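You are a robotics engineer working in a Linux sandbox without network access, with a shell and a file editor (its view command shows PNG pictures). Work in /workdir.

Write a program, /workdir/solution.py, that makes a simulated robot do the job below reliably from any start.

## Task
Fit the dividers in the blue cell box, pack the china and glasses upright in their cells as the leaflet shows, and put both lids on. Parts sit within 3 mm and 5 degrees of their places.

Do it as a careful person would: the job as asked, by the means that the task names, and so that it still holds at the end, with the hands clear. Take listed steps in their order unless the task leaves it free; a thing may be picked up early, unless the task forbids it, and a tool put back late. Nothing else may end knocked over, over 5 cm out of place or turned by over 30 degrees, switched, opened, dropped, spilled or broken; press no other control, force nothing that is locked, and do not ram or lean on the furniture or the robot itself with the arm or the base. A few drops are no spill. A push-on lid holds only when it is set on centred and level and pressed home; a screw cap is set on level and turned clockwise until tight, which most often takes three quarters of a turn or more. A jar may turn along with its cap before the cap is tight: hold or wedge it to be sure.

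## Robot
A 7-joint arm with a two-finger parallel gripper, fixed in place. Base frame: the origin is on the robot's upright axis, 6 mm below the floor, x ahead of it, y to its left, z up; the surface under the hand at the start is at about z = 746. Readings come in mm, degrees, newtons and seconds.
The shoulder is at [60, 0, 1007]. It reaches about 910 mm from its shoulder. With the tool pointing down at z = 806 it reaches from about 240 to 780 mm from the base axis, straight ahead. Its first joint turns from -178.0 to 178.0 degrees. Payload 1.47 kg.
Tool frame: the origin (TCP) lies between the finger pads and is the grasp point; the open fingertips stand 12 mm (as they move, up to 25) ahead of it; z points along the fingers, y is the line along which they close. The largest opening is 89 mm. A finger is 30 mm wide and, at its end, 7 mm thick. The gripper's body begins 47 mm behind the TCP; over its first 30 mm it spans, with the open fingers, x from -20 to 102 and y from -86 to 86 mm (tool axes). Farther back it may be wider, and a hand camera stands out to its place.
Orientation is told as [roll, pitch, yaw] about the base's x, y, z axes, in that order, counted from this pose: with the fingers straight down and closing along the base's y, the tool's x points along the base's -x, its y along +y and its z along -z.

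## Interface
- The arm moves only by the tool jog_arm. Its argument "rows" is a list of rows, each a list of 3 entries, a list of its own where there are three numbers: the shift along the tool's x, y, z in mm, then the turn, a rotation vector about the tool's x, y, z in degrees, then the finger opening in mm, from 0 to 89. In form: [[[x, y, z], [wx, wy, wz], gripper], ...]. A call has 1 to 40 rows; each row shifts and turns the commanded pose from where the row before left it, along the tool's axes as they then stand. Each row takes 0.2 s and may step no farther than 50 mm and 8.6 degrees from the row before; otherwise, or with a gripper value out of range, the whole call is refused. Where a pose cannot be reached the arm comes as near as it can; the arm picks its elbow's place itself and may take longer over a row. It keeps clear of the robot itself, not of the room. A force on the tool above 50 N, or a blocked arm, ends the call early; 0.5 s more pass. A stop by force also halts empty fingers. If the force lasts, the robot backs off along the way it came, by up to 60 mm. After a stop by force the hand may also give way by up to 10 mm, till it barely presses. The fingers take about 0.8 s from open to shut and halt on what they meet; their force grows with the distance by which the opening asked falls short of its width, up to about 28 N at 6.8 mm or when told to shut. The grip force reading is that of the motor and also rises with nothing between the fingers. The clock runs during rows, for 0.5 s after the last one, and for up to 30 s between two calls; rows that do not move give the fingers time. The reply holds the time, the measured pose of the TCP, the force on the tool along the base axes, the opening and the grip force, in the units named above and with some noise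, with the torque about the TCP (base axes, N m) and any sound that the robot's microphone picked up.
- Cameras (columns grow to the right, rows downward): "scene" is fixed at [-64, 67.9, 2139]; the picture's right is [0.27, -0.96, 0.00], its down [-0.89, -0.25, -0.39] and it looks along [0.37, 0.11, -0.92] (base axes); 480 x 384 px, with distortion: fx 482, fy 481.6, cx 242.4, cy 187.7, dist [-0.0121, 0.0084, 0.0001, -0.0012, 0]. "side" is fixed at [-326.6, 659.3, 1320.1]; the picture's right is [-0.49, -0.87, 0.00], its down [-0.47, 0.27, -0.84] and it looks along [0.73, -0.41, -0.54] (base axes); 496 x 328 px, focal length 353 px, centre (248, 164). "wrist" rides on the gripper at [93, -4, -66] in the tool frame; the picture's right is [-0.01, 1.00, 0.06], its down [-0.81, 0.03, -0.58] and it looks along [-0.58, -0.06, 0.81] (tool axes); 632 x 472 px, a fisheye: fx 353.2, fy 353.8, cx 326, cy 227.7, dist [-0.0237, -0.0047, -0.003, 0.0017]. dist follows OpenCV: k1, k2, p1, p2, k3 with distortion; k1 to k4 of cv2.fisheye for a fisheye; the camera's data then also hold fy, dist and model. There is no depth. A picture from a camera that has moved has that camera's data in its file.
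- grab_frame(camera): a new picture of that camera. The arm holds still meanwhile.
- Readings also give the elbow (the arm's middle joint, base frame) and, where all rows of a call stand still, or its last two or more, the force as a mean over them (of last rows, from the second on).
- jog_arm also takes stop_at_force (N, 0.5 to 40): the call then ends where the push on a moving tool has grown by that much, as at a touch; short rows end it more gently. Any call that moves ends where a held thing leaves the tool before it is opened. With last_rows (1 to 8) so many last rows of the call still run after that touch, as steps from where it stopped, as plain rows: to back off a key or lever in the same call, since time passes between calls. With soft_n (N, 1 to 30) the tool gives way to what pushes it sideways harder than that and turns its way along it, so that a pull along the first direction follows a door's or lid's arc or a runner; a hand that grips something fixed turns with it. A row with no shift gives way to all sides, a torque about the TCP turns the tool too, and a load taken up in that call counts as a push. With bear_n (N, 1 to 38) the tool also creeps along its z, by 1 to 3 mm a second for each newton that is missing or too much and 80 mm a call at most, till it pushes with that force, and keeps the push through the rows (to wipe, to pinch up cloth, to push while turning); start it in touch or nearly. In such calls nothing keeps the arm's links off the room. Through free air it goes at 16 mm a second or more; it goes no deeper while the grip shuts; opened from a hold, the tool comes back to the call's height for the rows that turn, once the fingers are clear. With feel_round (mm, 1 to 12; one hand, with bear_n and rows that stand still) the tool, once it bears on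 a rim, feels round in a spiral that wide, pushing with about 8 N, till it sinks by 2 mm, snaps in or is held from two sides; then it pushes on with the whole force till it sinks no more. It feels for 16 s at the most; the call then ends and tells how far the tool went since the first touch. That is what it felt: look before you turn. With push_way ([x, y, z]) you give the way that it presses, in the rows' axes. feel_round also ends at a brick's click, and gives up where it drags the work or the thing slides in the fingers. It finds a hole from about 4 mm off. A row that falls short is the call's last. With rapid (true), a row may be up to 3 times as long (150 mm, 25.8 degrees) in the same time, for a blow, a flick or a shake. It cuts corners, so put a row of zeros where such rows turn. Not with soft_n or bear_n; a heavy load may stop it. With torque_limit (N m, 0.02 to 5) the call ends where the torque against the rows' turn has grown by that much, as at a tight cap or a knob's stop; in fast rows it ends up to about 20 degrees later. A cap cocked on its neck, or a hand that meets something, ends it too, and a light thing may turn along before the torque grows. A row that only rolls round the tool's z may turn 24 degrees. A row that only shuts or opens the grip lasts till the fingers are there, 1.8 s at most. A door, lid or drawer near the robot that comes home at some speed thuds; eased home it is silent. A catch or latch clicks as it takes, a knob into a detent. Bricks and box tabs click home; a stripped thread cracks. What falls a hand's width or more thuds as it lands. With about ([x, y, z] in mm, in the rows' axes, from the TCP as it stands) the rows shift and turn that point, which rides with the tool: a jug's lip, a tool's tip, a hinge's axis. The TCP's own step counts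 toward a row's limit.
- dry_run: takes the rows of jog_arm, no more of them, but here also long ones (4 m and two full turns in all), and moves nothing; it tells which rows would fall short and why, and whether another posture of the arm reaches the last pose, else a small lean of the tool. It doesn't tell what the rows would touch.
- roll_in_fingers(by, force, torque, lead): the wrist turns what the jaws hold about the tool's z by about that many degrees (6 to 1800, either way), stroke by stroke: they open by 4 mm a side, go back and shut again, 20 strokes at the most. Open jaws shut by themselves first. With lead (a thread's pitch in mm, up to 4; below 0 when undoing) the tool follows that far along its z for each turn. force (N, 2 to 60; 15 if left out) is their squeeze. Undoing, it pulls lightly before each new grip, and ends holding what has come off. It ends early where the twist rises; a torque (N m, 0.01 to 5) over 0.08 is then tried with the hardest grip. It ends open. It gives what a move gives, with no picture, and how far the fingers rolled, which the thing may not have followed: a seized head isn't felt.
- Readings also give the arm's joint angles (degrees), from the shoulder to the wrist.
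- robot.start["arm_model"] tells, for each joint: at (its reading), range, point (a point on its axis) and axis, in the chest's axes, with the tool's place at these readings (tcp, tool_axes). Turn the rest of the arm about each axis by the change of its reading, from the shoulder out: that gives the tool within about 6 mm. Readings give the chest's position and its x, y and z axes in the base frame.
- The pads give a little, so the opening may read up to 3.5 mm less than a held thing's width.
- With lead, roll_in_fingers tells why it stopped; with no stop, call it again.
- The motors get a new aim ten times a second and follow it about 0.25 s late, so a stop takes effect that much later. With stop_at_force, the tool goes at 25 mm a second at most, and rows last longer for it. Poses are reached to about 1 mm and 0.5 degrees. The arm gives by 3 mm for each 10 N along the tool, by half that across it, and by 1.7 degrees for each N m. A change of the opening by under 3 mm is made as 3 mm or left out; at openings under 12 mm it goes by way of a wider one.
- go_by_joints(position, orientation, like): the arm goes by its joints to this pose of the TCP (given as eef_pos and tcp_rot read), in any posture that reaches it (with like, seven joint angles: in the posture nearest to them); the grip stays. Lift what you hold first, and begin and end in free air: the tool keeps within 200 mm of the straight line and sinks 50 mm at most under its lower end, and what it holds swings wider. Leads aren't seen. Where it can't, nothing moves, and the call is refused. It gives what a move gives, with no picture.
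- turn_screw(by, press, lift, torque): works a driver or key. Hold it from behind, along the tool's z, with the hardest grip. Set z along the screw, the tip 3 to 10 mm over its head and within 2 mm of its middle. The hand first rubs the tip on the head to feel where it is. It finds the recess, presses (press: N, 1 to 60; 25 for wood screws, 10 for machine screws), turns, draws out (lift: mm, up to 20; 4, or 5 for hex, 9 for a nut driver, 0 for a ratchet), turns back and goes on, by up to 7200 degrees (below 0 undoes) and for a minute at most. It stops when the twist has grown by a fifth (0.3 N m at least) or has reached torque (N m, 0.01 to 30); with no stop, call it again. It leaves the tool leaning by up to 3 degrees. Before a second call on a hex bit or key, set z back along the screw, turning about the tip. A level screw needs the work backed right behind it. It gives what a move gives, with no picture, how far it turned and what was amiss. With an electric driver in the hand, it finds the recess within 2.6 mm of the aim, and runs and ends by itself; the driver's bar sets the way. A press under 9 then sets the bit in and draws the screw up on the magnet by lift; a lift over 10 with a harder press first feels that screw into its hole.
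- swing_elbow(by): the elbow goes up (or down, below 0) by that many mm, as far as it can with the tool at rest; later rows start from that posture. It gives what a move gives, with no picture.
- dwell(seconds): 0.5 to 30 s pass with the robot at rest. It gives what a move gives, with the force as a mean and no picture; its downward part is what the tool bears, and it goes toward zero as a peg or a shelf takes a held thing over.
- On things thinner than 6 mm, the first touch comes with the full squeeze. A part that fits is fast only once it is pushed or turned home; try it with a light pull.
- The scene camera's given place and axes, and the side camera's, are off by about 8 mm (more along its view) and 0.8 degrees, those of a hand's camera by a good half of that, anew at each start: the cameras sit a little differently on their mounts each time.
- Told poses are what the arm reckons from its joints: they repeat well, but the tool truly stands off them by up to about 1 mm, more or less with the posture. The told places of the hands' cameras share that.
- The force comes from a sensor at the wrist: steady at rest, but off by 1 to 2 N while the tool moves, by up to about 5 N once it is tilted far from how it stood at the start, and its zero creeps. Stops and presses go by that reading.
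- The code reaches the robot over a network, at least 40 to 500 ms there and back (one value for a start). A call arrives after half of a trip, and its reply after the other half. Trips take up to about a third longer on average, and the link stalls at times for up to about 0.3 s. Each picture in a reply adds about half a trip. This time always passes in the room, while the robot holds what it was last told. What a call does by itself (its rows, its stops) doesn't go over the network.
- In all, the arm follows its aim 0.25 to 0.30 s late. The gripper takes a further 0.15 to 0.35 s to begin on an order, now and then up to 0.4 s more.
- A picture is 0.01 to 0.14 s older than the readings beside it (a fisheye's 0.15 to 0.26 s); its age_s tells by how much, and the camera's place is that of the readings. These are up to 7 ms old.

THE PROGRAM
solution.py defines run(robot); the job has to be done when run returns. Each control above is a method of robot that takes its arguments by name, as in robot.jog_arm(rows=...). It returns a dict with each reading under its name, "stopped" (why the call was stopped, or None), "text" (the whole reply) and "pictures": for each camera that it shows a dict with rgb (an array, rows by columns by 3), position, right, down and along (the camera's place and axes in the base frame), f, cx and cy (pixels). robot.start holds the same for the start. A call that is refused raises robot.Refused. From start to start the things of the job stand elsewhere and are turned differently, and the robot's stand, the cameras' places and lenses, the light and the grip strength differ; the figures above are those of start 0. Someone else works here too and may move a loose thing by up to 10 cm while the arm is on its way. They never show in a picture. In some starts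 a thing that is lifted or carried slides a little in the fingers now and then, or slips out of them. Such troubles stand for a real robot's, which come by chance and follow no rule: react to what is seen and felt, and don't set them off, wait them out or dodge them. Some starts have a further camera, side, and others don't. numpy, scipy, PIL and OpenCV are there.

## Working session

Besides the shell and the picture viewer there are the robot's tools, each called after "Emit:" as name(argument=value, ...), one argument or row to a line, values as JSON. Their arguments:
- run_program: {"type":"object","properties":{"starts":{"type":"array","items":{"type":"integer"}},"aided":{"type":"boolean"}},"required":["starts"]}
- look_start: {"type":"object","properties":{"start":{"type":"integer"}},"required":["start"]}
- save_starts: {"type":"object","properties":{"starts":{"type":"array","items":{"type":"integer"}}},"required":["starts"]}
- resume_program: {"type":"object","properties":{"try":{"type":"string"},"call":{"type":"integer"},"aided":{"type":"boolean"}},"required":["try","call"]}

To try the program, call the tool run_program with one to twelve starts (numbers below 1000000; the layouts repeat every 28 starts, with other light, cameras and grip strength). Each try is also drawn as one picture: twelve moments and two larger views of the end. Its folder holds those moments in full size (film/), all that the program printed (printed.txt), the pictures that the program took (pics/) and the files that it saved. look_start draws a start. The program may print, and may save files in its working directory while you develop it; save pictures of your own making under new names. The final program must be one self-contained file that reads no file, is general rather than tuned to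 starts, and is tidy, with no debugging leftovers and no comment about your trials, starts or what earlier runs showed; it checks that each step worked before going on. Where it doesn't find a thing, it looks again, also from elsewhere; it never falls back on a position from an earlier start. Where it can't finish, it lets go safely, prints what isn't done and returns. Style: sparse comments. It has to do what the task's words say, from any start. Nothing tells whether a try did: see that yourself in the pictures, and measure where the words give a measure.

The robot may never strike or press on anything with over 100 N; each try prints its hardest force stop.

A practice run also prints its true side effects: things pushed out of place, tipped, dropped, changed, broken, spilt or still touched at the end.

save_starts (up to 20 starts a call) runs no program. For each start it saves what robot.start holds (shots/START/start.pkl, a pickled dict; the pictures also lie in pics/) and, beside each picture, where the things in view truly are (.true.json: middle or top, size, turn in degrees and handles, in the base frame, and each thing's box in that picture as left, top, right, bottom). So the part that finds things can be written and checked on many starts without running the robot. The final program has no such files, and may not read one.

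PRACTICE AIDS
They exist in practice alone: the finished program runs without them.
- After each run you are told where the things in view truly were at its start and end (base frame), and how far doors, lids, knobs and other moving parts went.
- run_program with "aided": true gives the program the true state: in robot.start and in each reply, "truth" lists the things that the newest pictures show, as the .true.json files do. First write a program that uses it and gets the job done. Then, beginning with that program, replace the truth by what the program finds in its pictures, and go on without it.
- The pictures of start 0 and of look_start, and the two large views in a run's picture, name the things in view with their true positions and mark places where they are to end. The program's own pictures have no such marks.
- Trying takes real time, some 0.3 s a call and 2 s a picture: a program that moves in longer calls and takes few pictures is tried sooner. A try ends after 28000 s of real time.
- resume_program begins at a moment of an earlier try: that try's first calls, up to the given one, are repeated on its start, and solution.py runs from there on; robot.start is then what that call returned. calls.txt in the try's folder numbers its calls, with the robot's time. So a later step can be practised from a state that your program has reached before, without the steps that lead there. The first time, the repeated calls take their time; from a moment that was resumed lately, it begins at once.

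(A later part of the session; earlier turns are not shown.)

```bash
cd /workdir && cat parts/00_head.py parts/05_hand.py parts/10_view.py parts/20_shapes.py
```

```text
"""Packs the china box: dividers, glasses, egg cups, cruets, pot lid, box lid."""
import copy
import functools
import itertools
from dataclasses import dataclass, replace

import cv2
import numpy as np
from scipy import ndimage
from scipy.spatial.transform import Rotation

UP = np.array([0.0, 0.0, 1.0])
HAND_DOWN = np.diag([-1.0, 1.0, -1.0])
ROUGH_TABLE = 742.0


# ---------------------------------------------------------------- geometry

def turn(vector):
    return Rotation.from_rotvec(np.array(vector, float), degrees=True).as_matrix()


def turn_of(matrix):
    return Rotation.from_matrix(matrix).as_rotvec(degrees=True)


def yawed(angle):
    c, s = np.cos(np.radians(angle)), np.sin(np.radians(angle))
    return np.array([[c, -s, 0.0], [s, c, 0.0], [0.0, 0.0, 1.0]])


def heading(angle):
    return yawed(angle)[:, 0]


def bearing(vector):
    return float(np.degrees(np.arctan2(vector[1], vector[0])))


def wrap(angle, period=360.0):
    return (angle + period / 2) % period - period / 2


def norm(vectors):
    return np.linalg.norm(vectors, axis=-1)


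def unit(vectors):
    return vectors / (norm(vectors)[..., None] + 1e-12)


def at_height(point, z):
    return np.array([point[0], point[1], z], float)


def apart(a, b):
    return float(np.hypot(a[0] - b[0], a[1] - b[1]))


def hand_axes(yaw, pitch=0.0):
    """The camera looks along yaw; a positive pitch swings the fingers toward its side."""
    return yawed(yaw) @ turn([0, pitch, 0]) @ HAND_DOWN


def hand_yaw(pose):
    return bearing(pose.R[:, 1]) - 90


@dataclass
class Pose:
    p: np.ndarray
    R: np.ndarray

    def __call__(self, points):
        return np.asarray(points, float) @ self.R.T + self.p

    def __matmul__(self, other):
        return Pose(self(other.p), self.R @ other.R)

    def local(self, points):
        return (np.asarray(points, float) - self.p) @ self.R

    def inverse(self):
        return Pose(-self.p @ self.R, self.R.T)

    def shifted(self, by):
        return Pose(self.p + by, self.R)

    def turned(self, angle):
        return Pose(self.p, self.R @ yawed(angle))

    def nudged(self, step):
        return self @ Pose(np.asarray(step[:3], float), turn(step[3:6]))

    def nudged_about(self, frame, step):
        return frame.nudged(step) @ frame.inverse() @ self

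    @property
    def yaw(self):
        return bearing(self.R[:, 0])

    @property
    def tilt(self):
        return float(np.degrees(np.arccos(np.clip(self.R[2, 2], -1, 1))))


# ---------------------------------------------------------------- the hand

GAPE, NARROWEST = 13.0, 12.5


@dataclass
class Grip:
    """A grip that is not square serves only to move a thing to where it can be taken squarely."""
    cost: float
    hand: Pose
    width: float
    square: bool = True

    @property
    def opening(self):
        return self.width + GAPE if self.width > 10 else NARROWEST


def block_points(low, high, step):
    axes = [np.linspace(a, b, int(np.ceil((b - a) / step)) + 1) for a, b in zip(low, high)]
    return np.stack(np.meshgrid(*axes), -1).reshape(-1, 3)


def tip_reach(gap):
    return float(np.sqrt(55.0 ** 2 - (gap / 2 - 9) ** 2) - 29.8)


def finger_blocks(gap):
    """The fingers as boxes in the tool frame: plate, rib and linkage on either side."""
    tip, inner = tip_reach(gap), gap / 2
    blocks = []
    for half_width, near, far, back, front in ((15, inner, inner + 7.2, tip - 40, tip),
                                               (7, inner, inner + 13.2, tip - 40, tip - 7),
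                                               (19, inner, inner + 20, tip - 54, tip - 40),
                                               (19, inner, inner * 0.7 + 55, -90, tip - 54)):
        blocks.append((np.array([-half_width, near, back]), np.array([half_width, far, front])))
        blocks.append((np.array([-half_width, -far, back]), np.array([half_width, -near, front])))
    return blocks


def hand_blocks(gap):
    return finger_blocks(gap) + [(np.array([-25, -50, -77]), np.array([108, 50, -45])),
                                 (np.array([-50, -55, -220]), np.array([120, 55, -77]))]


def distance_to(blocks, points):
    low, high = np.array(blocks).transpose(1, 0, 2)[:, :, None]
    return float(np.min(norm(points - np.clip(points, low, high)), initial=99.0))


def lowest(hand, gap):
    return min(hand(np.where(hand.R[2] > 0, low, high))[2] for low, high in hand_blocks(gap))


def kept_over(hand, gap, z):
    return hand.shifted(UP * max(0.0, z - lowest(hand, gap)))


def backed(hand):
    """The hand's pose drawn a little upward along its pads."""
    return hand.shifted(25 * unit(UP - hand.R[2, 1] * hand.R[:, 1]))


def pinch(point, R, depth, width):
    """The hand's pose with that point between the pads, depth behind their tips."""
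    return Pose(point + R[:, 2] * (depth - tip_reach(width)), R)


# ---------------------------------------------------------------- pictures

class View:
    """A picture with its camera. mount is the shared correction of the told camera pose."""

    def __init__(self, picture, mount=None, hand=None, gap=89.0):
        self.rgb = np.ascontiguousarray(picture["rgb"]).astype(np.float32)
        axes = np.array([picture[k] for k in ("right", "down", "along")], float).T
        self.told = Pose(np.array(picture["position"], float), turn(turn_of(axes)))
        self.focal = np.array([picture["f"], picture.get("fy", picture["f"])], float)
        self.centre = np.array([picture["cx"], picture["cy"]], float)
        self.fisheye = picture.get("model") == "fisheye"
        self.dist = np.array(picture.get("dist", np.zeros(5)), float)
        self.hand, self.gap = hand, gap
        self.remount(np.zeros(6) if mount is None else mount)
        red, green, blue = np.moveaxis(cv2.GaussianBlur(self.rgb, (0, 0), 0.7), -1, 0)
        self.tones = np.dstack([(red + green + blue) / 3, 1.5 * (red - green),
                                1.2 * ((red + green) / 2 - blue)])
        self.clear = np.zeros(self.rgb.shape[:2], np.float32)
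        if hand is not None:
            self.mask_gripper()

    def remount(self, mount):
        self.pose = self.told.nudged(mount)

    def mask_gripper(self):
        self.clear[2:-2, 2:-2] = 1
        black = (cv2.blur(self.rgb.max(axis=2), (3, 3)) < 9).astype(np.uint8)
        _, labels = cv2.connectedComponents(black)
        corners = [k for k in labels[[0, 0, -1, -1], [0, -1, 0, -1]] if k]
        self.clear[cv2.dilate(np.isin(labels, corners).astype(np.uint8), np.ones((13, 13))) > 0] = 0
        for low, high in finger_blocks(self.gap) + [(np.array([-40, -60, -90]), np.array([30, 60, -45]))]:
            self.hide(self.hand(block_points(low - 1.5, high + 1.5, 12)))

    def hide(self, points):
        hull = cv2.convexHull(self.project(points).round().astype(np.int32))
        cv2.fillConvexPoly(self.clear, hull, 0.0)

    def without(self, clouds):
        view = copy.copy(self)
        view.clear = self.clear.copy()
        for cloud in clouds:
            view.hide(cloud)
        return view

    def project(self, points):
        x, y, z = np.moveaxis(self.pose.local(points), -1, 0)
        k = self.dist
        if self.fisheye:
            r = np.hypot(x, y) + 1e-9
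            t = np.arctan2(r, z)
            t2 = t * t
            gain = t * (1 + t2 * (k[0] + t2 * (k[1] + t2 * (k[2] + t2 * k[3])))) / r
        else:
            z = np.maximum(z, 1.0)
            r2 = np.minimum((x * x + y * y) / (z * z), 2.0)
            gain = (1 + r2 * (k[0] + r2 * k[1])) / z
        return np.stack([x * gain, y * gain], -1) * self.focal + self.centre

    def sees(self, points):
        return sample(self.clear, self.project(points)) > 0.99


def sample(image, pixels):
    flat = np.asarray(pixels, np.float32).reshape(-1, 2)
    padded = np.concatenate([flat, np.zeros((1024 - len(flat) % 1024, 2), np.float32)])
    values = cv2.remap(image, padded.reshape(-1, 1024, 2), None, cv2.INTER_LINEAR)
    return values.reshape(len(padded), -1)[:len(flat)].reshape(np.shape(pixels)[:-1] + image.shape[2:])


# ---------------------------------------------------------------- fitting outlines

STEP, FALLING, RISING, DARK_LINE = range(4)
WIDE = (11, 8, 6, 4, 3, 2)
AROUND = [(0, 0, 0), (3, 0, 0), (-3, 0, 0), (0, 3, 0), (0, -3, 0)]


@dataclass
class Edges:
    """Points on an outline, with the way along it, the way across it and the look expected."""
    points: np.ndarray
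    along: np.ndarray
    across: np.ndarray
    look: np.ndarray

    def __getitem__(self, keep):
        return Edges(self.points[keep], self.along[keep], self.across[keep], self.look[keep])

    def __len__(self):
        return len(self.points)


def join(edges):
    return Edges(*[np.concatenate([getattr(e, name) for e in edges])
                   for name in ("points", "along", "across", "look")])


def line(a, b, across, look=STEP, step=4.0):
    a, b = np.array(a, float), np.array(b, float)
    n = max(2, int(norm(b - a) / step) + 1)
    return Edges(np.linspace(a, b, n), np.tile(unit(b - a), (n, 1)),
                 np.tile(np.array(across, float), (n, 1)), np.full(n, look))


def circle(radius, z):
    angles = np.linspace(0, 2 * np.pi, int(radius * 3) + 8, endpoint=False)
    out = np.c_[np.cos(angles), np.sin(angles), 0 * angles]
    return Edges(out * radius + UP * z, np.cross(UP, out), out, np.full(len(out), STEP))


def trace(view, edges, pose, scale, reach):
    """Looks across each model point for its edge: pixels, normals, strengths, and which are in view."""
    points = pose(edges.points * scale)
    pixels = view.project(points)
    along = unit(view.project(points + edges.along @ pose.R.T) - pixels)
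    normals = along[:, ::-1] * [1, -1]
    side = np.sum((view.project(points + edges.across @ pose.R.T) - pixels) * normals, -1)
    normals *= np.where(side < 0, -1, 1)[:, None]
    offsets = np.arange(-reach - 4, reach + 4.1, 0.5)
    grid = pixels[:, None] + offsets[:, None] * normals[:, None]
    profile = sum(sample(view.tones, grid + k * along[:, None]) for k in (-1.5, 0, 1.5)) / 3
    slope = profile[:, 10:-6] - profile[:, 6:-10]
    grey = profile[..., 0]
    valley = np.minimum(grey[:, 16:], grey[:, :-16]) - (grey[:, 6:-10] + grey[:, 8:-8] + grey[:, 10:-6]) / 3
    size = norm(slope)
    response = np.choose(edges.look[:, None], [size, size * (slope[..., 0] < 0), size * (slope[..., 0] > 0),
                                               np.maximum(valley, 0)])
    clear = sample(view.clear, grid[:, 8:-8]) > 0.99
    response = response * clear / (grey.mean(1, keepdims=True) + 25)
    offsets = offsets[8:-8]
    peaks = np.zeros_like(response)
    inner = response[:, 1:-1]
    peaks[:, 1:-1] = inner * ((inner >= response[:, 2:]) & (inner >= response[:, :-2])
                              & clear[:, 2:] & clear[:, :-2])
    best = np.argmax(np.sqrt(peaks) * np.exp(-0.5 * (offsets / reach) ** 2), 1).clip(1, len(offsets) - 2)
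    rows = np.arange(len(best))
    before, top, after = (response[rows, best + k] for k in (-1, 0, 1))
    shift = offsets[best] + np.clip(0.25 * (after - before) / (2 * top - before - after + 1e-9), -0.25, 0.25)
    strength = np.clip((peaks[rows, best] - 0.015) / 0.06, 0, 1)
    visible = clear[:, len(offsets) // 2]
    return pixels + shift[:, None] * normals, normals, strength * visible, visible


@dataclass
class Fit:
    pose: Pose
    scale: float
    mount: np.ndarray
    quality: float
    seen: float


def best_of(fits):
    return max(fits, key=lambda found: found.quality)


def fit(views, shape, pose, scale, give, reaches=(8, 5, 3, 2, 2), stretch=0.0, mount=None, about=None):
    """Moves a shape onto its edges in the views.

    give holds how far each of the pose's six parts may go, in its own axes or in the frame about. With
    stretch the scale is fitted too, and with mount the camera's seat. quality is the share of the outline found.
    """
    sigma = np.r_[give, stretch, np.zeros(6) if mount is None else [5, 5, 8, 0.5, 0.5, 0.5]]
    free = np.flatnonzero(sigma)
    state = np.r_[np.zeros(7), np.zeros(6) if mount is None else mount]

    def placed(state):
        if mount is not None:
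            for view in views:
                view.remount(state[7:])
        return pose.nudged_about(about, state) if about else pose.nudged(state), scale + state[6]

    def misses(state):
        at, size = placed(state)
        return np.concatenate([np.sum((view.project(at(edges.points * size)) - pixels) * normals, -1)
                               for view, edges, (pixels, normals, _, _) in zip(views, outlines, traces)])

    for reach in reaches:
        at, size = placed(state)
        outlines = [shape.edges(at.local(view.pose.p) / size) for view in views]
        traces = [trace(view, edges, at, size, reach) for view, edges in zip(views, outlines)]
        strength = np.concatenate([t[2] for t in traces])
        miss = misses(state)
        slopes = np.array([(misses(state + 1e-3 * sigma * np.eye(13)[k]) - miss) * 1e3 for k in free]).T
        step = np.zeros(len(free))
        for width in np.array([0.6, 0.45, 0.35, 0.3, 0.25]) * reach:
            weighted = slopes.T * (strength / (1 + ((miss + slopes @ step) / width) ** 2) ** 2)
            step = -np.linalg.solve(weighted @ slopes + 2 * np.eye(len(free)),
                                    weighted @ miss + 2 * state[free] / sigma[free])
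        state[free] += step * sigma[free]
    visible = np.concatenate([t[3] for t in traces])
    found = np.sum(strength * np.exp(-0.5 * misses(state) ** 2))
    return Fit(*placed(state), state[7:], float(found / max(visible.sum(), 20)), float(visible.mean()))


# ---------------------------------------------------------------- the kit, in mm at scale 1

PITCH, COLUMNS = 54.0, (-1.5, -0.5, 0.5, 1.5)
RACK_FLOOR = 6.0
SIDES = (-1, 1)


def rim_sides(half, z, margin):
    """The four sides of a level rectangle: ends and outward way of each."""
    for axis in (0, 1):
        for sign in SIDES:
            out, along = sign * np.eye(3)[axis], np.eye(3)[1 - axis] * (half[1 - axis] - margin)
            middle = out * half[axis] + UP * z
            yield middle - along, middle + along, out


class Box:
    """x runs along the labelled front, y to the back."""
    name = "box"
    outer, inner, half = (113.45, 86.45), (105.85, 78.9), (116.7, 89.7)
    height, shoulder, floor = 46.5, 26.0, 5.0

    def __init__(self, open_grooves=True):
        self.open_grooves = open_grooves

    def edges(self, eye):
        parts = []
        for a, b, out in rim_sides(self.outer, self.height, 4):
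            lean = (eye - a) @ out / (eye[2] - a[2])
            if lean < -0.22:
                parts.append(line(a, b, out))
            elif lean < -0.02:
                parts.append(line(a, b, out, FALLING))
            elif lean > 0.15:
                parts.append(line(at_height(a, self.shoulder), at_height(b, self.shoulder), out, FALLING))
        for a, b, out in rim_sides(self.inner, self.height - 1, 4):
            lean = (eye - a) @ out / (eye[2] - a[2])
            if lean < 0.4:
                parts.append(line(a, b, out, RISING))
            if lean < -0.25 and self.open_grooves:
                along = unit(b - a)
                for place in (-0.5, 0.5) if out[0] else (-1, 0, 1):
                    top = (a + b) / 2 + along * place * PITCH
                    parts.append(line(top - 8 * UP, top - 34 * UP, along, DARK_LINE))
        return join(parts)

    def hull(self):
        rims = (self.inner, self.height), (self.outer, self.height), (self.half, self.shoulder), (self.half, 0)
        return np.concatenate([line(a, b, out, step=6).points for half, z in rims for a, b, out in rim_sides(half, z, 0)])


class Lid:
    """x runs along the handle."""
    name = "box lid"
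    half, height = (117.0, 90.1), 60.0
    width, turns, play = 15.2, (0,), (4, 3, 4, 5, 5, 3)
    bar, bar_bottom, bar_top = (48.0, 7.6), 78.1, 86.7
    foot = (63.5, 11.6)

    def edges(self, eye):
        parts = []
        for a, b, out in rim_sides(self.half, self.height, 4):
            z = 0 if (eye - a) @ out > 0 else self.height
            parts.append(line(at_height(a, z), at_height(b, z), out))
        for a, b, out in rim_sides(self.bar, self.bar_top, 8):
            if out[1]:
                z = self.bar_bottom + 1 if (eye - a) @ out > 0 else self.bar_top - 1
                parts.append(line(at_height(a, z), at_height(b, z), out, FALLING))
        for a, b, out in rim_sides(self.foot, self.height + 0.7, 2):
            if out[0] and (a - eye) @ out < 0.4 * (eye[2] - a[2]):
                parts.append(line(a, b, out, FALLING, 1.5))
                for sign in SIDES:
                    corner = (a + b) / 2 + [0, sign * self.foot[1], 0]
                    parts.append(line(corner - 2 * out, corner - 12 * out, [0, sign, 0], FALLING, 2))
        return join(parts)

    def hull(self):
        rims = [(self.half, z) for z in (0, 30, self.height)] + [(self.bar, self.bar_top), ((80, 50), self.height)]
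        return np.concatenate([line(a, b, out, step=6).points for half, z in rims for a, b, out in rim_sides(half, z, 0)])

    def grips(self, pose, scale, azimuth):
        middle = pose(UP * (self.bar_bottom + self.bar_top) / 2 * scale)
        for flip, pitch, roll in itertools.product((0, 180), range(0, 41, 8), range(-48, 49, 6)):
            hand = pinch(middle, turn(pose.R[:, 0] * roll) @ hand_axes(pose.yaw + flip, pitch), 13, self.width * scale)
            hand = kept_over(hand, self.width * scale + GAPE, pose.p[2] + self.height * scale + 4)
            yield Grip(pitch + 6 * abs(roll), hand, self.width * scale, roll == 0)


class Divider:
    """x runs along it; notches are the slots that open upward."""
    height, taper = 42.0, (3.5, 10.0)
    width, turns = 4.0, (0, 180)

    def __init__(self, name, length, holds, notches=()):
        self.name, self.end, self.holds, self.notches = name, length / 2, holds, notches
        self.half = (self.end, self.width / 2)

    def top(self, eye):
        end = self.end - self.taper[0]
        stops = sorted([-end, end] + [x + 4 * sign for x in self.notches for sign in SIDES])
        return join([line([a + 2, y, self.height], [b - 2, y, self.height], [0, y, 0],
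                          FALLING if y * eye[1] > 0.2 * eye[2] else STEP)
                     for a, b in zip(stops[::2], stops[1::2]) for y in (-2, 2)])

    def ends(self, eye):
        """The edges that tell its place lengthwise."""
        (dx, dz), near = self.taper, 2 * np.sign(eye[1]) * np.eye(3)[1]
        across = np.array([0, 0.8, 0])
        parts = []
        for sign in SIDES:
            corners = np.array([[0, 0, self.height], [self.end - dx, 0, self.height], [self.end, 0, self.height - dz],
                                [self.end, 0, dz], [self.end - dx, 0, 0]]) * [sign, 1, 1]
            outs = sign * unit(np.cross(np.diff(corners, axis=0), [0, 1, 0]))
            shown = np.sum((eye - corners[1:]) * outs, 1) > 0
            for k in (1, 2, 3):
                if shown[k - 1] and not shown[k]:
                    parts.append(line(corners[k] - across, corners[k] + across, outs[k - 1] + outs[k], step=0.7))
                if abs(eye[1]) > 0.2 * eye[2]:
                    parts.append(line(corners[k] + near, corners[k + 1] + near, outs[k], step=3)[1:-1])
            for x in self.notches:
                mouth = np.array([x + 4 * sign, 0, self.height])
                parts.append(line(mouth - across, mouth + across, [-sign, 0, 0], FALLING))
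        return join(parts)

    def edges(self, eye):
        return join([self.top(eye), self.ends(eye)])

    def hull(self):
        return block_points((-self.end, -2, 0), (self.end, 2, self.height), 9)

    def grips(self, pose, scale, azimuth):
        for flip, x, pitch in itertools.product((0, 180), self.holds, range(0, 33, 8)):
            point = pose(np.array([x, 0, self.height]) * scale)
            hand = pinch(point, pose.R @ hand_axes(flip, pitch), 18, self.width)
            yield Grip(pitch + abs(x) / 2, hand, self.width * scale)


@dataclass(eq=False)
class Turned:
    """A piece turned about z.

    profile and circles hold (radius, height) pairs: its outline, and the circles by which it is spotted.
    red and yellow bound its tint at the height belly. The fingertips go down to the height hold.
    """
    name: str
    profile: list
    circles: list
    belly: float
    red: tuple
    yellow: tuple
    hold: float
    mouth: float = 0.0
    rings: tuple = ()
    crown: tuple = (-1,)
    play: tuple = (3, 0, 4, 2, 5, 0)
    turns = range(0, 360, 15)

    def __post_init__(self):
        self.profile = np.array(self.profile, float)
        self.height, self.half = self.profile[-1, 1], (self.profile[:, 0].max(),) * 2
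        self.width = 2 * self.radius(np.linspace(self.hold + 2, self.height, 20)).max()

    def radius(self, z):
        return np.interp(z, self.profile[:, 1], self.profile[:, 0], left=-1, right=-1)

    def _pierces(self, points, eye, distances):
        path = points[:, None] + unit(eye - points)[:, None] * distances[:, None]
        return (norm(path[..., :2]) < self.radius(path[..., 2]) - 0.1).any(1)

    def edges(self, eye):
        parts = [circle(r, z) for r, z in self.profile[:-1]]
        distance, facing = np.hypot(eye[0], eye[1]) + 1e-6, bearing(eye)
        for (r0, z0), (r1, z1) in zip(self.profile, self.profile[1:]):
            cosine = (r0 + (r1 - r0) / (z1 - z0) * (eye[2] - z0)) / distance
            if abs(cosine) < 1 and z1 - z0 > 2.5:
                for sign in SIDES:
                    out = heading(facing + sign * np.degrees(np.arccos(cosine)))
                    parts.append(line(out * r0 + UP * z0, out * r1 + UP * z1, out, step=2.5)[1:])
        steps = np.r_[0.7, 1.5, 3, 5, np.arange(8, 80, 4)]
        outline = join(parts)
        outline = outline[~self._pierces(outline.points, eye, np.r_[steps, -steps])]
        rings = [circle(self.radius(z), z) for z in (*self.rings, self.height)]
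        if self.mouth and eye[2] > self.height:
            rings.append(circle(self.mouth, self.height))
            rings[-1].look[:] = RISING
        rings = join(rings)
        return join([outline, rings[~self._pierces(rings.points, eye, steps)]])

    def hull(self):
        return np.concatenate([circle(self.radius(z), z).points[::2]
                               for z in np.linspace(0, self.height, int(self.height / 6) + 2)])

    def lying(self, slope=0.0):
        """Its pose on its side, with the top toward x and the middle over the origin."""
        R = turn([0, 90 + slope, 0])
        return Pose(np.array([-self.height / 2, 0, -(hull_of(self) @ R[2]).min()]), R)

    def grips(self, pose, scale, azimuth):
        return self._upright_grips(pose, scale, azimuth) if pose.tilt < 45 else self._lying_grips(pose, scale)

    def _upright_grips(self, pose, scale, azimuth):
        depth, width = (self.height - self.hold) * scale, self.width * scale
        for twist, pitch in itertools.product(range(45, 316, 15), range(0, 57, 8)):
            if pitch == 0 or abs(twist - 180) <= 45:
                hand = pinch(pose(UP * self.height * scale), hand_axes(azimuth + twist, pitch), depth, width)
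                hand = kept_over(hand, width, pose.p[2] + 11.5 * scale)
                yield Grip(pitch + abs(twist - 180) / 40, hand, width, pitch < 20)
        # At the end of the arm's reach only the pads' far corners get past the axis.
        for past, pitch in itertools.product((20, 15, 11, 8, 5, 3), (44, 48, 52)):
            corner = pose(UP * (self.height + self.hold) / 2 * scale) + past * heading(azimuth)
            R = hand_axes(azimuth + 180, pitch)
            hand = Pose(corner - R @ [15, 0, tip_reach(width)], R)
            yield Grip(300 - 10 * past, kept_over(hand, width, pose.p[2] + 4), width, False)

    def _lying_grips(self, pose, scale):
        """The more the fingers lean toward the foot, the better it can be stood up."""
        table = pose(hull_of(self) * scale)[:, 2].min()
        heights = (self.height - 14, self.belly, self.height - 6)
        for z, side, pitch in itertools.product(heights, SIDES, range(-16, 57, 8)):
            point, width = pose(UP * z * scale), 2 * scale * self.radius(np.linspace(z - 15, z + 15, 31)).max()
            hand = pinch(point, hand_axes(bearing(side * pose.R[:, 2]), side * pitch), 14, width)
            hand = kept_over(hand, width, table + 3)
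            x, _, depth = hand.local(point) - UP * tip_reach(width)
            if abs(x) < 9 and depth < -4:
                yield Grip(3 * abs(pitch - 48) + abs(z - heights[0]), hand, width, False)


@functools.lru_cache(maxsize=None)
def hull_of(shape):
    return shape.hull()


LID = Lid()
LONG = Divider("long divider", 219.4, holds=(0, -27, 27, -54, 54), notches=(-PITCH, 0, PITCH))
SHORT = Divider("short divider", 165.6, holds=(0, -52, 52))
GLASS = Turned("glass", [(19.2, 0), (19.2, 1.1), (6, 4), (3.6, 7), (3.6, 31), (7, 35), (13.9, 41.5), (17, 53.9),
                         (18.2, 74.2)],
               circles=[(19.3, 4), (17, 74)], belly=55, red=(0.35, 3), yellow=(-1.2, 0.45), hold=56, mouth=16.3)
EGG_CUP = Turned("egg cup", [(18.8, 0), (19.2, 1.9), (9, 6), (7.5, 9), (7.5, 18), (11, 23), (17.8, 31.6), (19.8, 42),
                             (20.3, 60.9)],
                 circles=[(19.3, 4), (19, 59)], belly=42, red=(-0.13, 0.07), yellow=(-0.18, 0.04), hold=46.5,
                 mouth=17.6, rings=(51.7, 57.6))
SALT = Turned("salt shaker", [(18, 0), (19.7, 2.7), (19, 27.3), (17.2, 38.8), (14.6, 50.5), (14.8, 64), (7.5, 70.4)],
              circles=[(20, 4), (19, 24), (14.8, 59)], belly=18, red=(-0.5, 0.15), yellow=(-1.2, -0.12), hold=52.5,
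              rings=(50.5, 64), crown=(2, -1))
PEPPER = replace(SALT, name="pepper shaker", red=(-0.06, 0.24), yellow=(-0.03, 0.4))
VASE = Turned("vase", [(14.2, 0), (19.6, 12.6), (19.1, 30.1), (9.8, 50.5), (9.6, 67.8), (12.4, 74.7)],
              circles=[(19.3, 24), (10.5, 74)], belly=25, red=(-3, -0.17), yellow=(-0.1, 0.6), hold=57, mouth=9.8)
POT = Turned("pot", [(17, 0), (19.8, 3.6), (20.2, 56)],
             circles=[(20, 4), (18.5, 59)], belly=30, red=(0, 0.55), yellow=(0.35, 3), hold=45.5, mouth=17.1)
POT_LID = Turned("pot lid", [(13.5, 0), (16, 5.7), (20.1, 5.8), (20.2, 7.9), (4.5, 11.5), (4.5, 13.5), (7.4, 19.5),
                             (6.8, 22.3)],
                 circles=[(20.3, 4), (7, 24)], belly=7, red=(-0.12, 0.45), yellow=(0.08, 3), hold=13.5,
                 crown=(3,), play=(3, 0, 3, 0, 0, 0))
POT_LID_SEAT = 49.5


class Fingers:
    """The outer edges of the fingertips, in the tool frame."""

    def __init__(self, gap):
        y, tip = gap / 2 + 7, tip_reach(gap)
        self.sides = join([line([15, k * y, tip - 4], [15, k * y, tip - 16], [0, k, 0], RISING, 1) for k in SIDES])

    def edges(self, eye):
        return self.sides


class Crown:
    """The circles of a piece that show from over its cell."""

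    def __init__(self, shape):
        self.rims = join([circle(*shape.profile[k]) for k in shape.crown])

    def edges(self, eye):
        return self.rims
```

```bash
cd /workdir && cat parts/30_find.py parts/50_arm.py
```

```text
# ---------------------------------------------------------------- finding things

class Plan:
    """A level grid onto which pictures are laid."""

    def __init__(self, centre, half, cell, yaw=0.0):
        self.cell, self.frame = cell, Pose(np.array(centre, float), yawed(yaw))
        self.half = np.ceil(np.broadcast_to(half, 2) / cell)
        x, y = np.meshgrid(*[np.arange(-n, n + 1) * cell for n in self.half])
        self.points = self.frame(np.dstack([x, y, 0 * x]))

    def cells(self, points):
        return self.frame.local(points)[..., :2] / self.cell + self.half

    def place(self, cells):
        flat = (np.asarray(cells, float) - self.half) * self.cell
        return self.frame(np.concatenate([flat, 0 * flat[..., :1]], -1))

    def pose(self, cell, yaw):
        return Pose(self.points[cell], self.frame.R @ yawed(yaw))

    def inside(self, points, margin=0.0):
        """The cells that lie at least margin within the points' hull; a margin below 0 widens it."""
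        mask = np.zeros(self.points.shape[:2], np.uint8)
        if len(points):
            cv2.fillConvexPoly(mask, cv2.convexHull(self.cells(points).round().astype(np.int32)), 1)
        depth = cv2.distanceTransform(mask, cv2.DIST_L2, 5) - cv2.distanceTransform(1 - mask, cv2.DIST_L2, 5)
        return depth > margin / self.cell

    def lay(self, view, image, lift=0.0):
        pixels = view.project(self.points + UP * lift)
        return sample(image, pixels), cv2.erode((sample(view.clear, pixels) > 0.99).astype(np.uint8), None) > 0


def edge_field(tones, blur, level):
    """Edges as complex numbers: size up to 1, angle twice that of the edge's normal."""
    tones = cv2.GaussianBlur(tones, (0, 0), blur)
    light = cv2.GaussianBlur(tones[..., 0], (0, 0), 3) + 25
    slope = cv2.Sobel(tones, cv2.CV_32F, 1, 0) + 1j * cv2.Sobel(tones, cv2.CV_32F, 0, 1)
    field = np.sum(slope ** 2, -1) / (8 * light) ** 2
    return field / (np.abs(field) + level ** 2)


def peaks(score, spacing, count):
    rows, columns = np.nonzero((score == ndimage.maximum_filter(score, spacing)) & (score > 0))
    order = np.argsort(-score[rows, columns])[:count]
    return list(zip(rows[order], columns[order]))


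def warmth(rgb):
    return np.log((rgb[..., 0] + 10) / (rgb[..., 2] + 10))


def otsu(values):
    level, _ = cv2.threshold(np.clip(values * 128 + 64, 0, 255).astype(np.uint8), 0, 1, cv2.THRESH_OTSU)
    return (level - 64) / 128


def mosaic(plan, views):
    """Each place as the steepest views of it show it."""
    total, weights = 0.0, 1e-9
    for view in views:
        colour, clear = plan.lay(view, view.rgb)
        weight = clear * unit(view.pose.p - plan.points)[..., 2] ** 12
        total, weights = total + colour * weight[..., None], weights + weight
    return (total / weights[..., None]).astype(np.float32), weights > 1e-3


def table_span(view, shoulder):
    """The first and last bearing from the shoulder at which the scene camera shows the wooden top."""
    azimuths = np.arange(-160, 161, 2.0)
    points = [[at_height(shoulder + r * heading(a), ROUGH_TABLE) for a in azimuths] for r in range(400, 900, 20)]
    warm = warmth(cv2.GaussianBlur(view.rgb, (0, 0), 1))
    wooden = azimuths[np.sum(sample(warm, view.project(points)) > otsu(warm), 0) >= 3]
    return wooden.min(), wooden.max()


def largest_outline(mask, opening):
    mask = cv2.morphologyEx(mask.astype(np.uint8), cv2.MORPH_OPEN, np.ones((opening, opening)))
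    outlines, _ = cv2.findContours(mask, cv2.RETR_EXTERNAL, cv2.CHAIN_APPROX_SIMPLE)
    return max(outlines, key=cv2.contourArea, default=None)


def table_and_leaflet(plan, views, known, shoulder):
    """The corners of the table top, and points on the leaflet, which leans back from its foot."""
    picture, seen = mosaic(plan, [view.without(known) for view in views])
    warm = warmth(cv2.blur(picture, (3, 3)))
    wood = seen & (warm > otsu(warm[seen]))
    corners = cv2.boxPoints(cv2.minAreaRect(largest_outline(wood, 7)))
    sheet = largest_outline(plan.inside(plan.place(corners), 30) & seen & ~wood, 11)
    if sheet is None:
        return plan.place(corners), np.zeros((0, 3))
    outline = plan.place(cv2.approxPolyDP(cv2.convexHull(sheet), 3, True)[:, 0])
    back = heading(bearing(outline.mean(0) - shoulder))
    sides = [(a, b) for a, b in zip(outline, np.roll(outline, 1, 0)) if ((a + b) / 2 - outline.mean(0)) @ back < 0]
    a, b = max(sides, key=lambda side: abs(np.cross(side[1] - side[0], back)[2]))
    slope = np.cross(UP, unit(b - a))
    slope = UP + 0.55 * slope * np.sign(slope @ back)
    foot = line(a - 15 * unit(b - a), b + 15 * unit(b - a), UP, step=12).points
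    return plan.place(corners), np.concatenate([foot + slope * z for z in range(0, 280, 12)])


def edges_at(plan, views, lift):
    """The edges on which the views agree when they are laid out at that height."""
    total, weights = 0.0, 0.05
    for view in views:
        tones, clear = plan.lay(view, view.tones, lift)
        weight = ndimage.binary_erosion(clear, iterations=2) * unit(view.pose.p - plan.points)[..., 2] ** 4
        total, weights = total + edge_field(tones, 0.6, 0.012 * plan.cell) * weight, weights + weight
    return total / weights


def rectangles(plan, views, half, lift, allowed):
    """Likely poses of a level rectangle that stands lift over the plan, best first."""
    field = ndimage.gaussian_filter(edges_at(plan, views, lift), 1.2)
    best, chosen = np.zeros(field.shape), np.zeros(field.shape)
    n = int(1.15 * np.hypot(*half) / plan.cell) + 1
    for yaw in range(0, 180, 4):
        across = (field * np.exp(-2j * np.radians(yaw))).real.astype(np.float32)
        for scale in (0.96, 1.04, 1.12):
            score = []
            for a, b, out in rim_sides(half, 0, 6):
                kernel = np.zeros((2 * n + 1, 2 * n + 1), np.float32)
                ends = (np.array([a, b]) @ yawed(yaw).T * scale / plan.cell + n)[:, :2].round().astype(int)
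                cv2.line(kernel, *ends.tolist(), 1.0)
                score.append(cv2.filter2D(across, -1, kernel / kernel.sum()) * (1 if out[0] else -1))
            score = np.mean(score, 0) + np.min(score, 0)
            chosen[score > best] = yaw
            best = np.maximum(best, score)
    return [plan.pose(at, chosen[at]) for at in peaks(best * allowed, 9, 4)]


def roundness(field, radius):
    n = int(radius) + 3
    offset = np.arange(-n, n + 1) + 1j * np.arange(-n, n + 1)[:, None]
    band = np.exp(-0.5 * ((np.abs(offset) - radius) / 0.8) ** 2)
    kernel = band / band.sum() * np.exp(2j * np.angle(offset))
    return cv2.filter2D(field.real, -1, kernel.real) + cv2.filter2D(field.imag, -1, kernel.imag)


def tint_at(views, points):
    """Red against green and green against blue, as logarithms, or None where no view shows the points' colour."""
    colours = np.concatenate([sample(view.rgb, view.project(points[view.sees(points)])) for view in views])
    colours = colours[colours.max(1, initial=0) < 248]
    return np.median(-np.diff(np.log(colours + 12)), 0) if len(colours) > 5 else None


def likeness(shape, views, pose, scale, white):
    """How well the colour at that pose suits the shape, from 0.65 to 1."""
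    slanted = [view for view in views if unit(pose.local(view.pose.p))[2] < 0.96]
    ring = np.array([heading(angle) * 12 + UP * shape.belly for angle in range(0, 360, 15)])
    tint = tint_at(slanted or views, pose(ring * scale))
    if tint is None:
        return 0.8
    excess = tint - white - np.clip(tint - white, *zip(shape.red, shape.yellow))
    return 0.65 + 0.35 * float(np.exp(-(norm(excess) / 0.1) ** 2))


def nearest(views, point, count):
    return sorted(views, key=lambda view: (not view.sees(point), apart(view.pose.p, point)))[:count]


def standing_pieces(plan, views, shapes, scale, white, allowed):
    """Guesses (score, shape, pose) at upright pieces of the shapes listed, a shape once for each piece."""
    fields = {z: edges_at(plan, views, z * scale) for z in {z for shape in shapes for _, z in shape.circles}}
    for shape in set(shapes):
        score = np.mean([roundness(fields[z], r * scale / plan.cell) for r, z in shape.circles], 0)
        places = []
        for at in peaks(score * allowed, 9, 40):
            pose = plan.pose(at, 0)
            near = nearest(views, pose(UP * shape.belly), 4)
            places.append((score[at] * likeness(shape, near, pose, scale, white) ** 2, pose, near))
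        for _, pose, near in sorted(places, key=lambda place: -place[0])[:shapes.count(shape) + 4]:
            found = fit(near, shape, pose, scale, [5, 5, 0, 0, 0, 0], (5, 3, 2))
            yield found.quality * likeness(shape, near, found.pose, scale, white), shape, found.pose


def lying_pieces(plan, views, shapes, scale, white, allowed):
    """The same for pieces on their sides."""
    field = ndimage.gaussian_filter(edges_at(plan, views, 19 * scale), 0.8)
    n = int(50 / plan.cell)
    for shape in set(shapes) - {POT_LID}:
        outline = shape.edges(shape.lying().local(UP * 1000))
        best, chosen = np.zeros(field.shape), np.zeros(field.shape)
        for yaw in range(0, 360, 8):
            points = (shape.lying()(outline.points) @ yawed(yaw).T * scale / plan.cell + n).round().astype(int)
            along = outline.along @ (yawed(yaw) @ shape.lying().R).T
            kernel = np.zeros((2 * n + 1, 2 * n + 1), complex)
            np.add.at(kernel, (points[:, 1], points[:, 0]), -(along[:, 0] + 1j * along[:, 1]) ** 2)
            score = cv2.filter2D(field.real, -1, kernel.real) + cv2.filter2D(field.imag, -1, kernel.imag)
            chosen[score > best] = yaw
            best = np.maximum(best, score)
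        for at, flip, slope in itertools.product(peaks(best * allowed, 7, 4), (0, 180), (0, 7)):
            frame, rest = plan.pose(at, chosen[at] + flip), shape.lying(slope)
            near = nearest(views, frame.p, 3)
            found = fit(near, shape, frame @ Pose(rest.p * scale, rest.R), scale, [6, 4, 1, 0, 3, 8], about=frame)
            yield found.quality * likeness(shape, near, found.pose, scale, white), shape, found.pose


def strips(plan, views, lift, length, allowed, count):
    """Poses of thin, straight, level strips that stand lift over the plan, best first."""
    field = edges_at(plan, views, lift)
    size = field.shape[::-1]
    best, chosen = np.zeros(field.shape), np.zeros(field.shape)
    for yaw in np.arange(0, 180, 1.5):
        level = cv2.getRotationMatrix2D(tuple(plan.half), yaw, 1)
        rows = cv2.warpAffine(-(field * np.exp(-2j * np.radians(yaw))).real, level, size)
        score = cv2.warpAffine(cv2.blur(rows, (int(length / plan.cell), 5)), level, size, flags=cv2.WARP_INVERSE_MAP)
        chosen[score > best] = yaw
        best = np.maximum(best, score)
    poses = []
    for at in peaks(best * allowed, 7, 300):
        if len(poses) < count and not any(in_line(pose, plan.points[at], 6) for pose in poses):
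            poses.append(plan.pose(at, chosen[at]))
    return poses


def in_line(pose, point, margin):
    x, y, _ = np.abs(pose.local(point))
    return x < 130 and y < margin


def slide_to_ends(views, shape, pose, scale, span):
    """Shifts a divider lengthwise to where its ends show best; gives that pose and how well they show."""
    shifts = np.arange(-span, span + 0.1, 0.75)[:, None] * pose.R[:, 0]
    total, count = 0.0, 8
    for view in views:
        edges = shape.ends(pose.local(view.pose.p) / scale)
        points = pose(edges.points * scale) + shifts[:, None]
        pixels = view.project(points)
        along = unit(view.project(points + edges.along @ pose.R.T) - pixels)
        change = [norm(sample(view.tones, pixels + way) - sample(view.tones, pixels - way))
                  for way in (along[..., ::-1] * [1, -1], along)]
        step = (change[0] - change[1]) / (sample(view.tones, pixels)[..., 0] + 25)
        clear = sample(view.clear, pixels) > 0.99
        total, count = total + np.sum(clear * np.tanh(np.maximum(step, 0) / 0.12), 1), count + clear.sum(1)
    best = np.argmax(total / count)
    return pose.shifted(shifts[best]), float((total / count)[best])


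def standing_dividers(plan, views, scale, allowed):
    """Guesses (score, shape, pose) at upright dividers, in the rack or on the table."""
    for foot in (0, RACK_FLOOR * scale):
        for pose in strips(plan, views, foot + Divider.height * scale, 150 * scale, allowed, 14):
            pose = best_of(fit(views, SHORT, pose.nudged([0, y, foot, 0, 0, 0]), scale, [0, 2, 0.5, 0, 0, 1], (3, 2, 2))
                           for y in (-3, 0, 3)).pose
            for shape, weight in ((LONG, 1.15), (SHORT, 1.0)):
                slid, ends = slide_to_ends(views, shape, pose, scale, 45)
                found = fit(views, shape, slid, scale, [2, 2, 1, 0, 0, 1], (2, 2))
                if sample(np.float32(allowed), plan.cells(found.pose(hull_of(shape) * scale))).mean() > 0.85:
                    yield weight * (found.quality * ends) ** 0.8, shape, found.pose


# ---------------------------------------------------------------- the arm

BENT, STRETCHED = 36.0, 29.0


class Trouble(Exception):
    """A step cannot be done."""


    """The thing at hand is not where it was thought to be."""


class Kinematics:
    def __init__(self, start):
        model, chest = start["arm_model"], np.array(start["chest position"], float)
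        self.zero = np.array(model["at"], float)
        self.limits = np.array(model["range"], float)
        self.points = np.array(model["point"], float) + chest
        self.axes = unit(np.array(model["axis"], float))
        self.tool = Pose(np.array(model["tcp"], float) + chest, np.array(model["tool_axes"], float).T)
        self.shoulder = self.points[0]

    def forward(self, joints):
        turns = Rotation.from_rotvec(self.axes * (joints - self.zero)[:, None], degrees=True).as_matrix()
        R, p, points, axes = np.eye(3), np.zeros(3), [], []
        for point, axis, step in zip(self.points, self.axes, turns):
            points.append(R @ point + p)
            axes.append(R @ axis)
            p, R = p + R @ (point - step @ point), R @ step
        return Pose(p, R) @ self.tool, np.array(points), np.array(axes)

    def solve(self, pose, bend=BENT):
        """Joints for the pose with the elbow up and still bent, or None."""
        azimuth = bearing(pose.p - self.shoulder)
        joints = np.array([azimuth, 15, 0, 95, 0, 60, wrap(azimuth - bearing(pose.R[:, 1]) - 90)])
        free = [0, 1, 3, 4, 5, 6]
        for _ in range(25):
            tool, points, axes = self.forward(joints)
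            error = np.r_[pose.p - tool.p, 300 * np.radians(turn_of(pose.R @ tool.R.T))]
            if norm(error) < 0.5:
                joints[6] = wrap(joints[6])
                inside = np.all((joints > self.limits[:, 0] + 8) & (joints < self.limits[:, 1] - 8))
                return joints if inside and bend < joints[3] < 165 and abs(joints[5]) > 10 else None
            jacobian = np.c_[np.cross(axes, tool.p - points), 300 * axes].T[:, free]
            step = np.degrees(np.linalg.solve(jacobian.T @ jacobian + 50 * np.eye(6), jacobian.T @ error))
            joints[free] += step * min(1.0, 25 / np.abs(step).max())
        return None


class Arm:
    def __init__(self, robot):
        self.robot = robot
        self.kinematics = Kinematics(robot.start)
        self.shoulder = self.kinematics.shoulder
        self.mount = np.zeros(6)
        self.opening, self.gripping = 89.0, False
        self._read(robot.start)
        self.aim = self.pose
        self.bracket = self.pose.inverse() @ View(robot.start["pictures"]["wrist"]).told

    def _read(self, reply):
        self.pose = Pose(np.array(reply["eef_pos"], float),
                         Rotation.from_euler("xyz", reply["tcp_rot"], degrees=True).as_matrix() @ HAND_DOWN)
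        self.gap = float(reply["finger_gap"])
        self.force = np.array(reply.get("mean force", reply["force"]), float)
        self.joints = np.array(reply["joint angles"], float)
        self.stopped = reply["stopped"] or ""

    @property
    def camera(self):
        return self.bracket.nudged(self.mount)

    @property
    def askew(self):
        return abs(self.joints[2]) > 30 or self.joints[5] < 0

    def reaches(self, *poses, bend=BENT):
        return all(apart(pose.p, self.shoulder) > 240 and 25 < self.polar(pose)[3] < 335
                   and self.kinematics.solve(pose, bend) is not None for pose in poses)

    def look(self):
        picture = self.robot.grab_frame(camera="wrist")["pictures"]["wrist"]
        return View(picture, self.mount, self.pose, self.gap)

    def centre_camera(self, views):
        """Shifts the camera's seat sideways till it shows the fingers where they are."""
        offsets = []
        for view in map(copy.copy, views):
            view.remount(self.mount)
            view.clear = np.ones_like(view.clear)
            found = fit([view], Fingers(view.gap), view.hand, 1, [0, 1, 0, 0, 0, 0], (9, 9, 9), 0.05)
            offsets.append(view.hand.local(found.pose.p))
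        note("centre", np.median(offsets, 0), np.std(offsets, 0))
        self.mount[:3] -= np.median(offsets, 0) @ self.camera.R

    def move(self, *poses, opening=None, step=40.0, spin=8.0, rest=0, **options):
        """Straight moves through the poses; False if the robot stopped short."""
        if opening is not None:
            self.opening = float(np.clip(opening, 0, 89))
        rows, here = [], self.aim
        for pose in poses:
            shift, swing = pose.p - here.p, turn_of(here.R.T @ pose.R)
            n = max(1, int(np.ceil(max(norm(shift) / step, norm(swing) / spin))))
            rows += [[(shift / n @ here.R @ turn(swing * k / n)).tolist(), (swing / n).tolist(), self.opening]
                     for k in range(n)]
            here = pose
        rows += [[[0, 0, 0], [0, 0, 0], self.opening]] * rest
        for first in range(0, len(rows), 40):
            self._read(self.robot.jog_arm(rows=rows[first:first + 40], **options))
            if self.stopped:
                break
        error = np.r_[here.local(self.pose.p), turn_of(here.R.T @ self.pose.R)]
        arrived = not self.stopped and norm(error[:3]) < 6 and norm(error[3:]) < 2
        self.aim = here.nudged(error / 2) if arrived else self.pose
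        if self.gripping and "left the tool" in self.stopped:
            self._read(self.robot.dwell(seconds=1.5))
        if self.gripping and self.gap < 0.7:
            self.gripping = False
            raise Gone
        return arrived

    def settle(self, pose, points, **options):
        """Moves to the pose and corrects till these points of the tool frame are true to it."""
        for _ in range(3):
            if not self.move(pose, rest=1, **options):
                return False
            if norm((self.pose(points) - pose(points))[:, :2]).max() < 0.6:
                break
        return True

    def close(self):
        self.gripping = True
        self.move(opening=0, rest=3)

    def open(self, opening):
        self.gripping = False
        self.move(opening=opening, rest=3)

    def polar(self, pose):
        azimuth, yaw = bearing(pose.p - self.shoulder), hand_yaw(pose)
        return np.r_[apart(pose.p, self.shoulder), azimuth, pose.p[2], (yaw - azimuth) % 360,
                     turn_of(yawed(-yaw) @ pose.R @ HAND_DOWN)]

    def swing(self, start, end):
        """Poses from start to end round the shoulder, the wrist turning the way that its stops allow."""
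        a, b = self.polar(start), self.polar(end)
        change = b - a
        way = norm([change[0], np.radians(change[1]) * max(a[0], b[0]), change[2]])
        count = int(max(way / 39, (abs(change[1] + change[3]) + norm(change[4:])) / 7.9)) + 1
        return [Pose(at_height(self.shoulder + radius * heading(azimuth), z),
                     yawed(azimuth + twist) @ turn(lean) @ HAND_DOWN)
                for radius, azimuth, z, twist, *lean in np.linspace(a, b, count + 1)[1:]]

    def unfold(self, pose):
        """Goes to the pose by the joints, ending with the elbow up."""
        angles = Rotation.from_matrix(pose.R @ HAND_DOWN).as_euler("xyz", degrees=True)
        try:
            self._read(self.robot.go_by_joints(position=pose.p.tolist(), orientation=angles.tolist(),
                                               like=self.kinematics.solve(pose).tolist()))
        except self.robot.Refused as refusal:
            note("WARN refused", refusal)
            return False
        self.aim = self.pose
        return True

    def eye_on(self, target, twist, pitch, distance):
        """The hand's pose that has the target in the free middle of the picture."""
        R = hand_axes(bearing(target - self.shoulder) + twist, pitch)
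        return Pose(target - R @ (self.camera.p + turn([0, -23, 0]) @ UP * distance), R)

    def vantage(self, eye, target):
        """A pose within reach that has the camera at eye, or nearer the shoulder, and the target in view."""
        present = self.polar(self.aim)[3]
        for inward in range(0, 400, 40):
            at = eye - inward * heading(bearing(eye - self.shoulder))
            options = []
            for twist, pitch in itertools.product(range(50, 311, 20), range(-20, 61, 10)):
                R = hand_axes(bearing(at - self.shoulder) + twist, pitch)
                x, y, z = unit(target - at) @ R
                off = np.hypot((np.degrees(np.arctan2(-x, z)) - 23) / 10, np.degrees(np.arcsin(y)) / 25)
                if off < 1:
                    options.append((off + abs(twist - present) / 200 + max(pitch - 20, 0) / 15,
                                    Pose(at - R @ self.camera.p, R)))
            for _, pose in sorted(options, key=lambda option: option[0]):
                if self.reaches(pose):
                    return pose
        raise Trouble("no place to look from")
```

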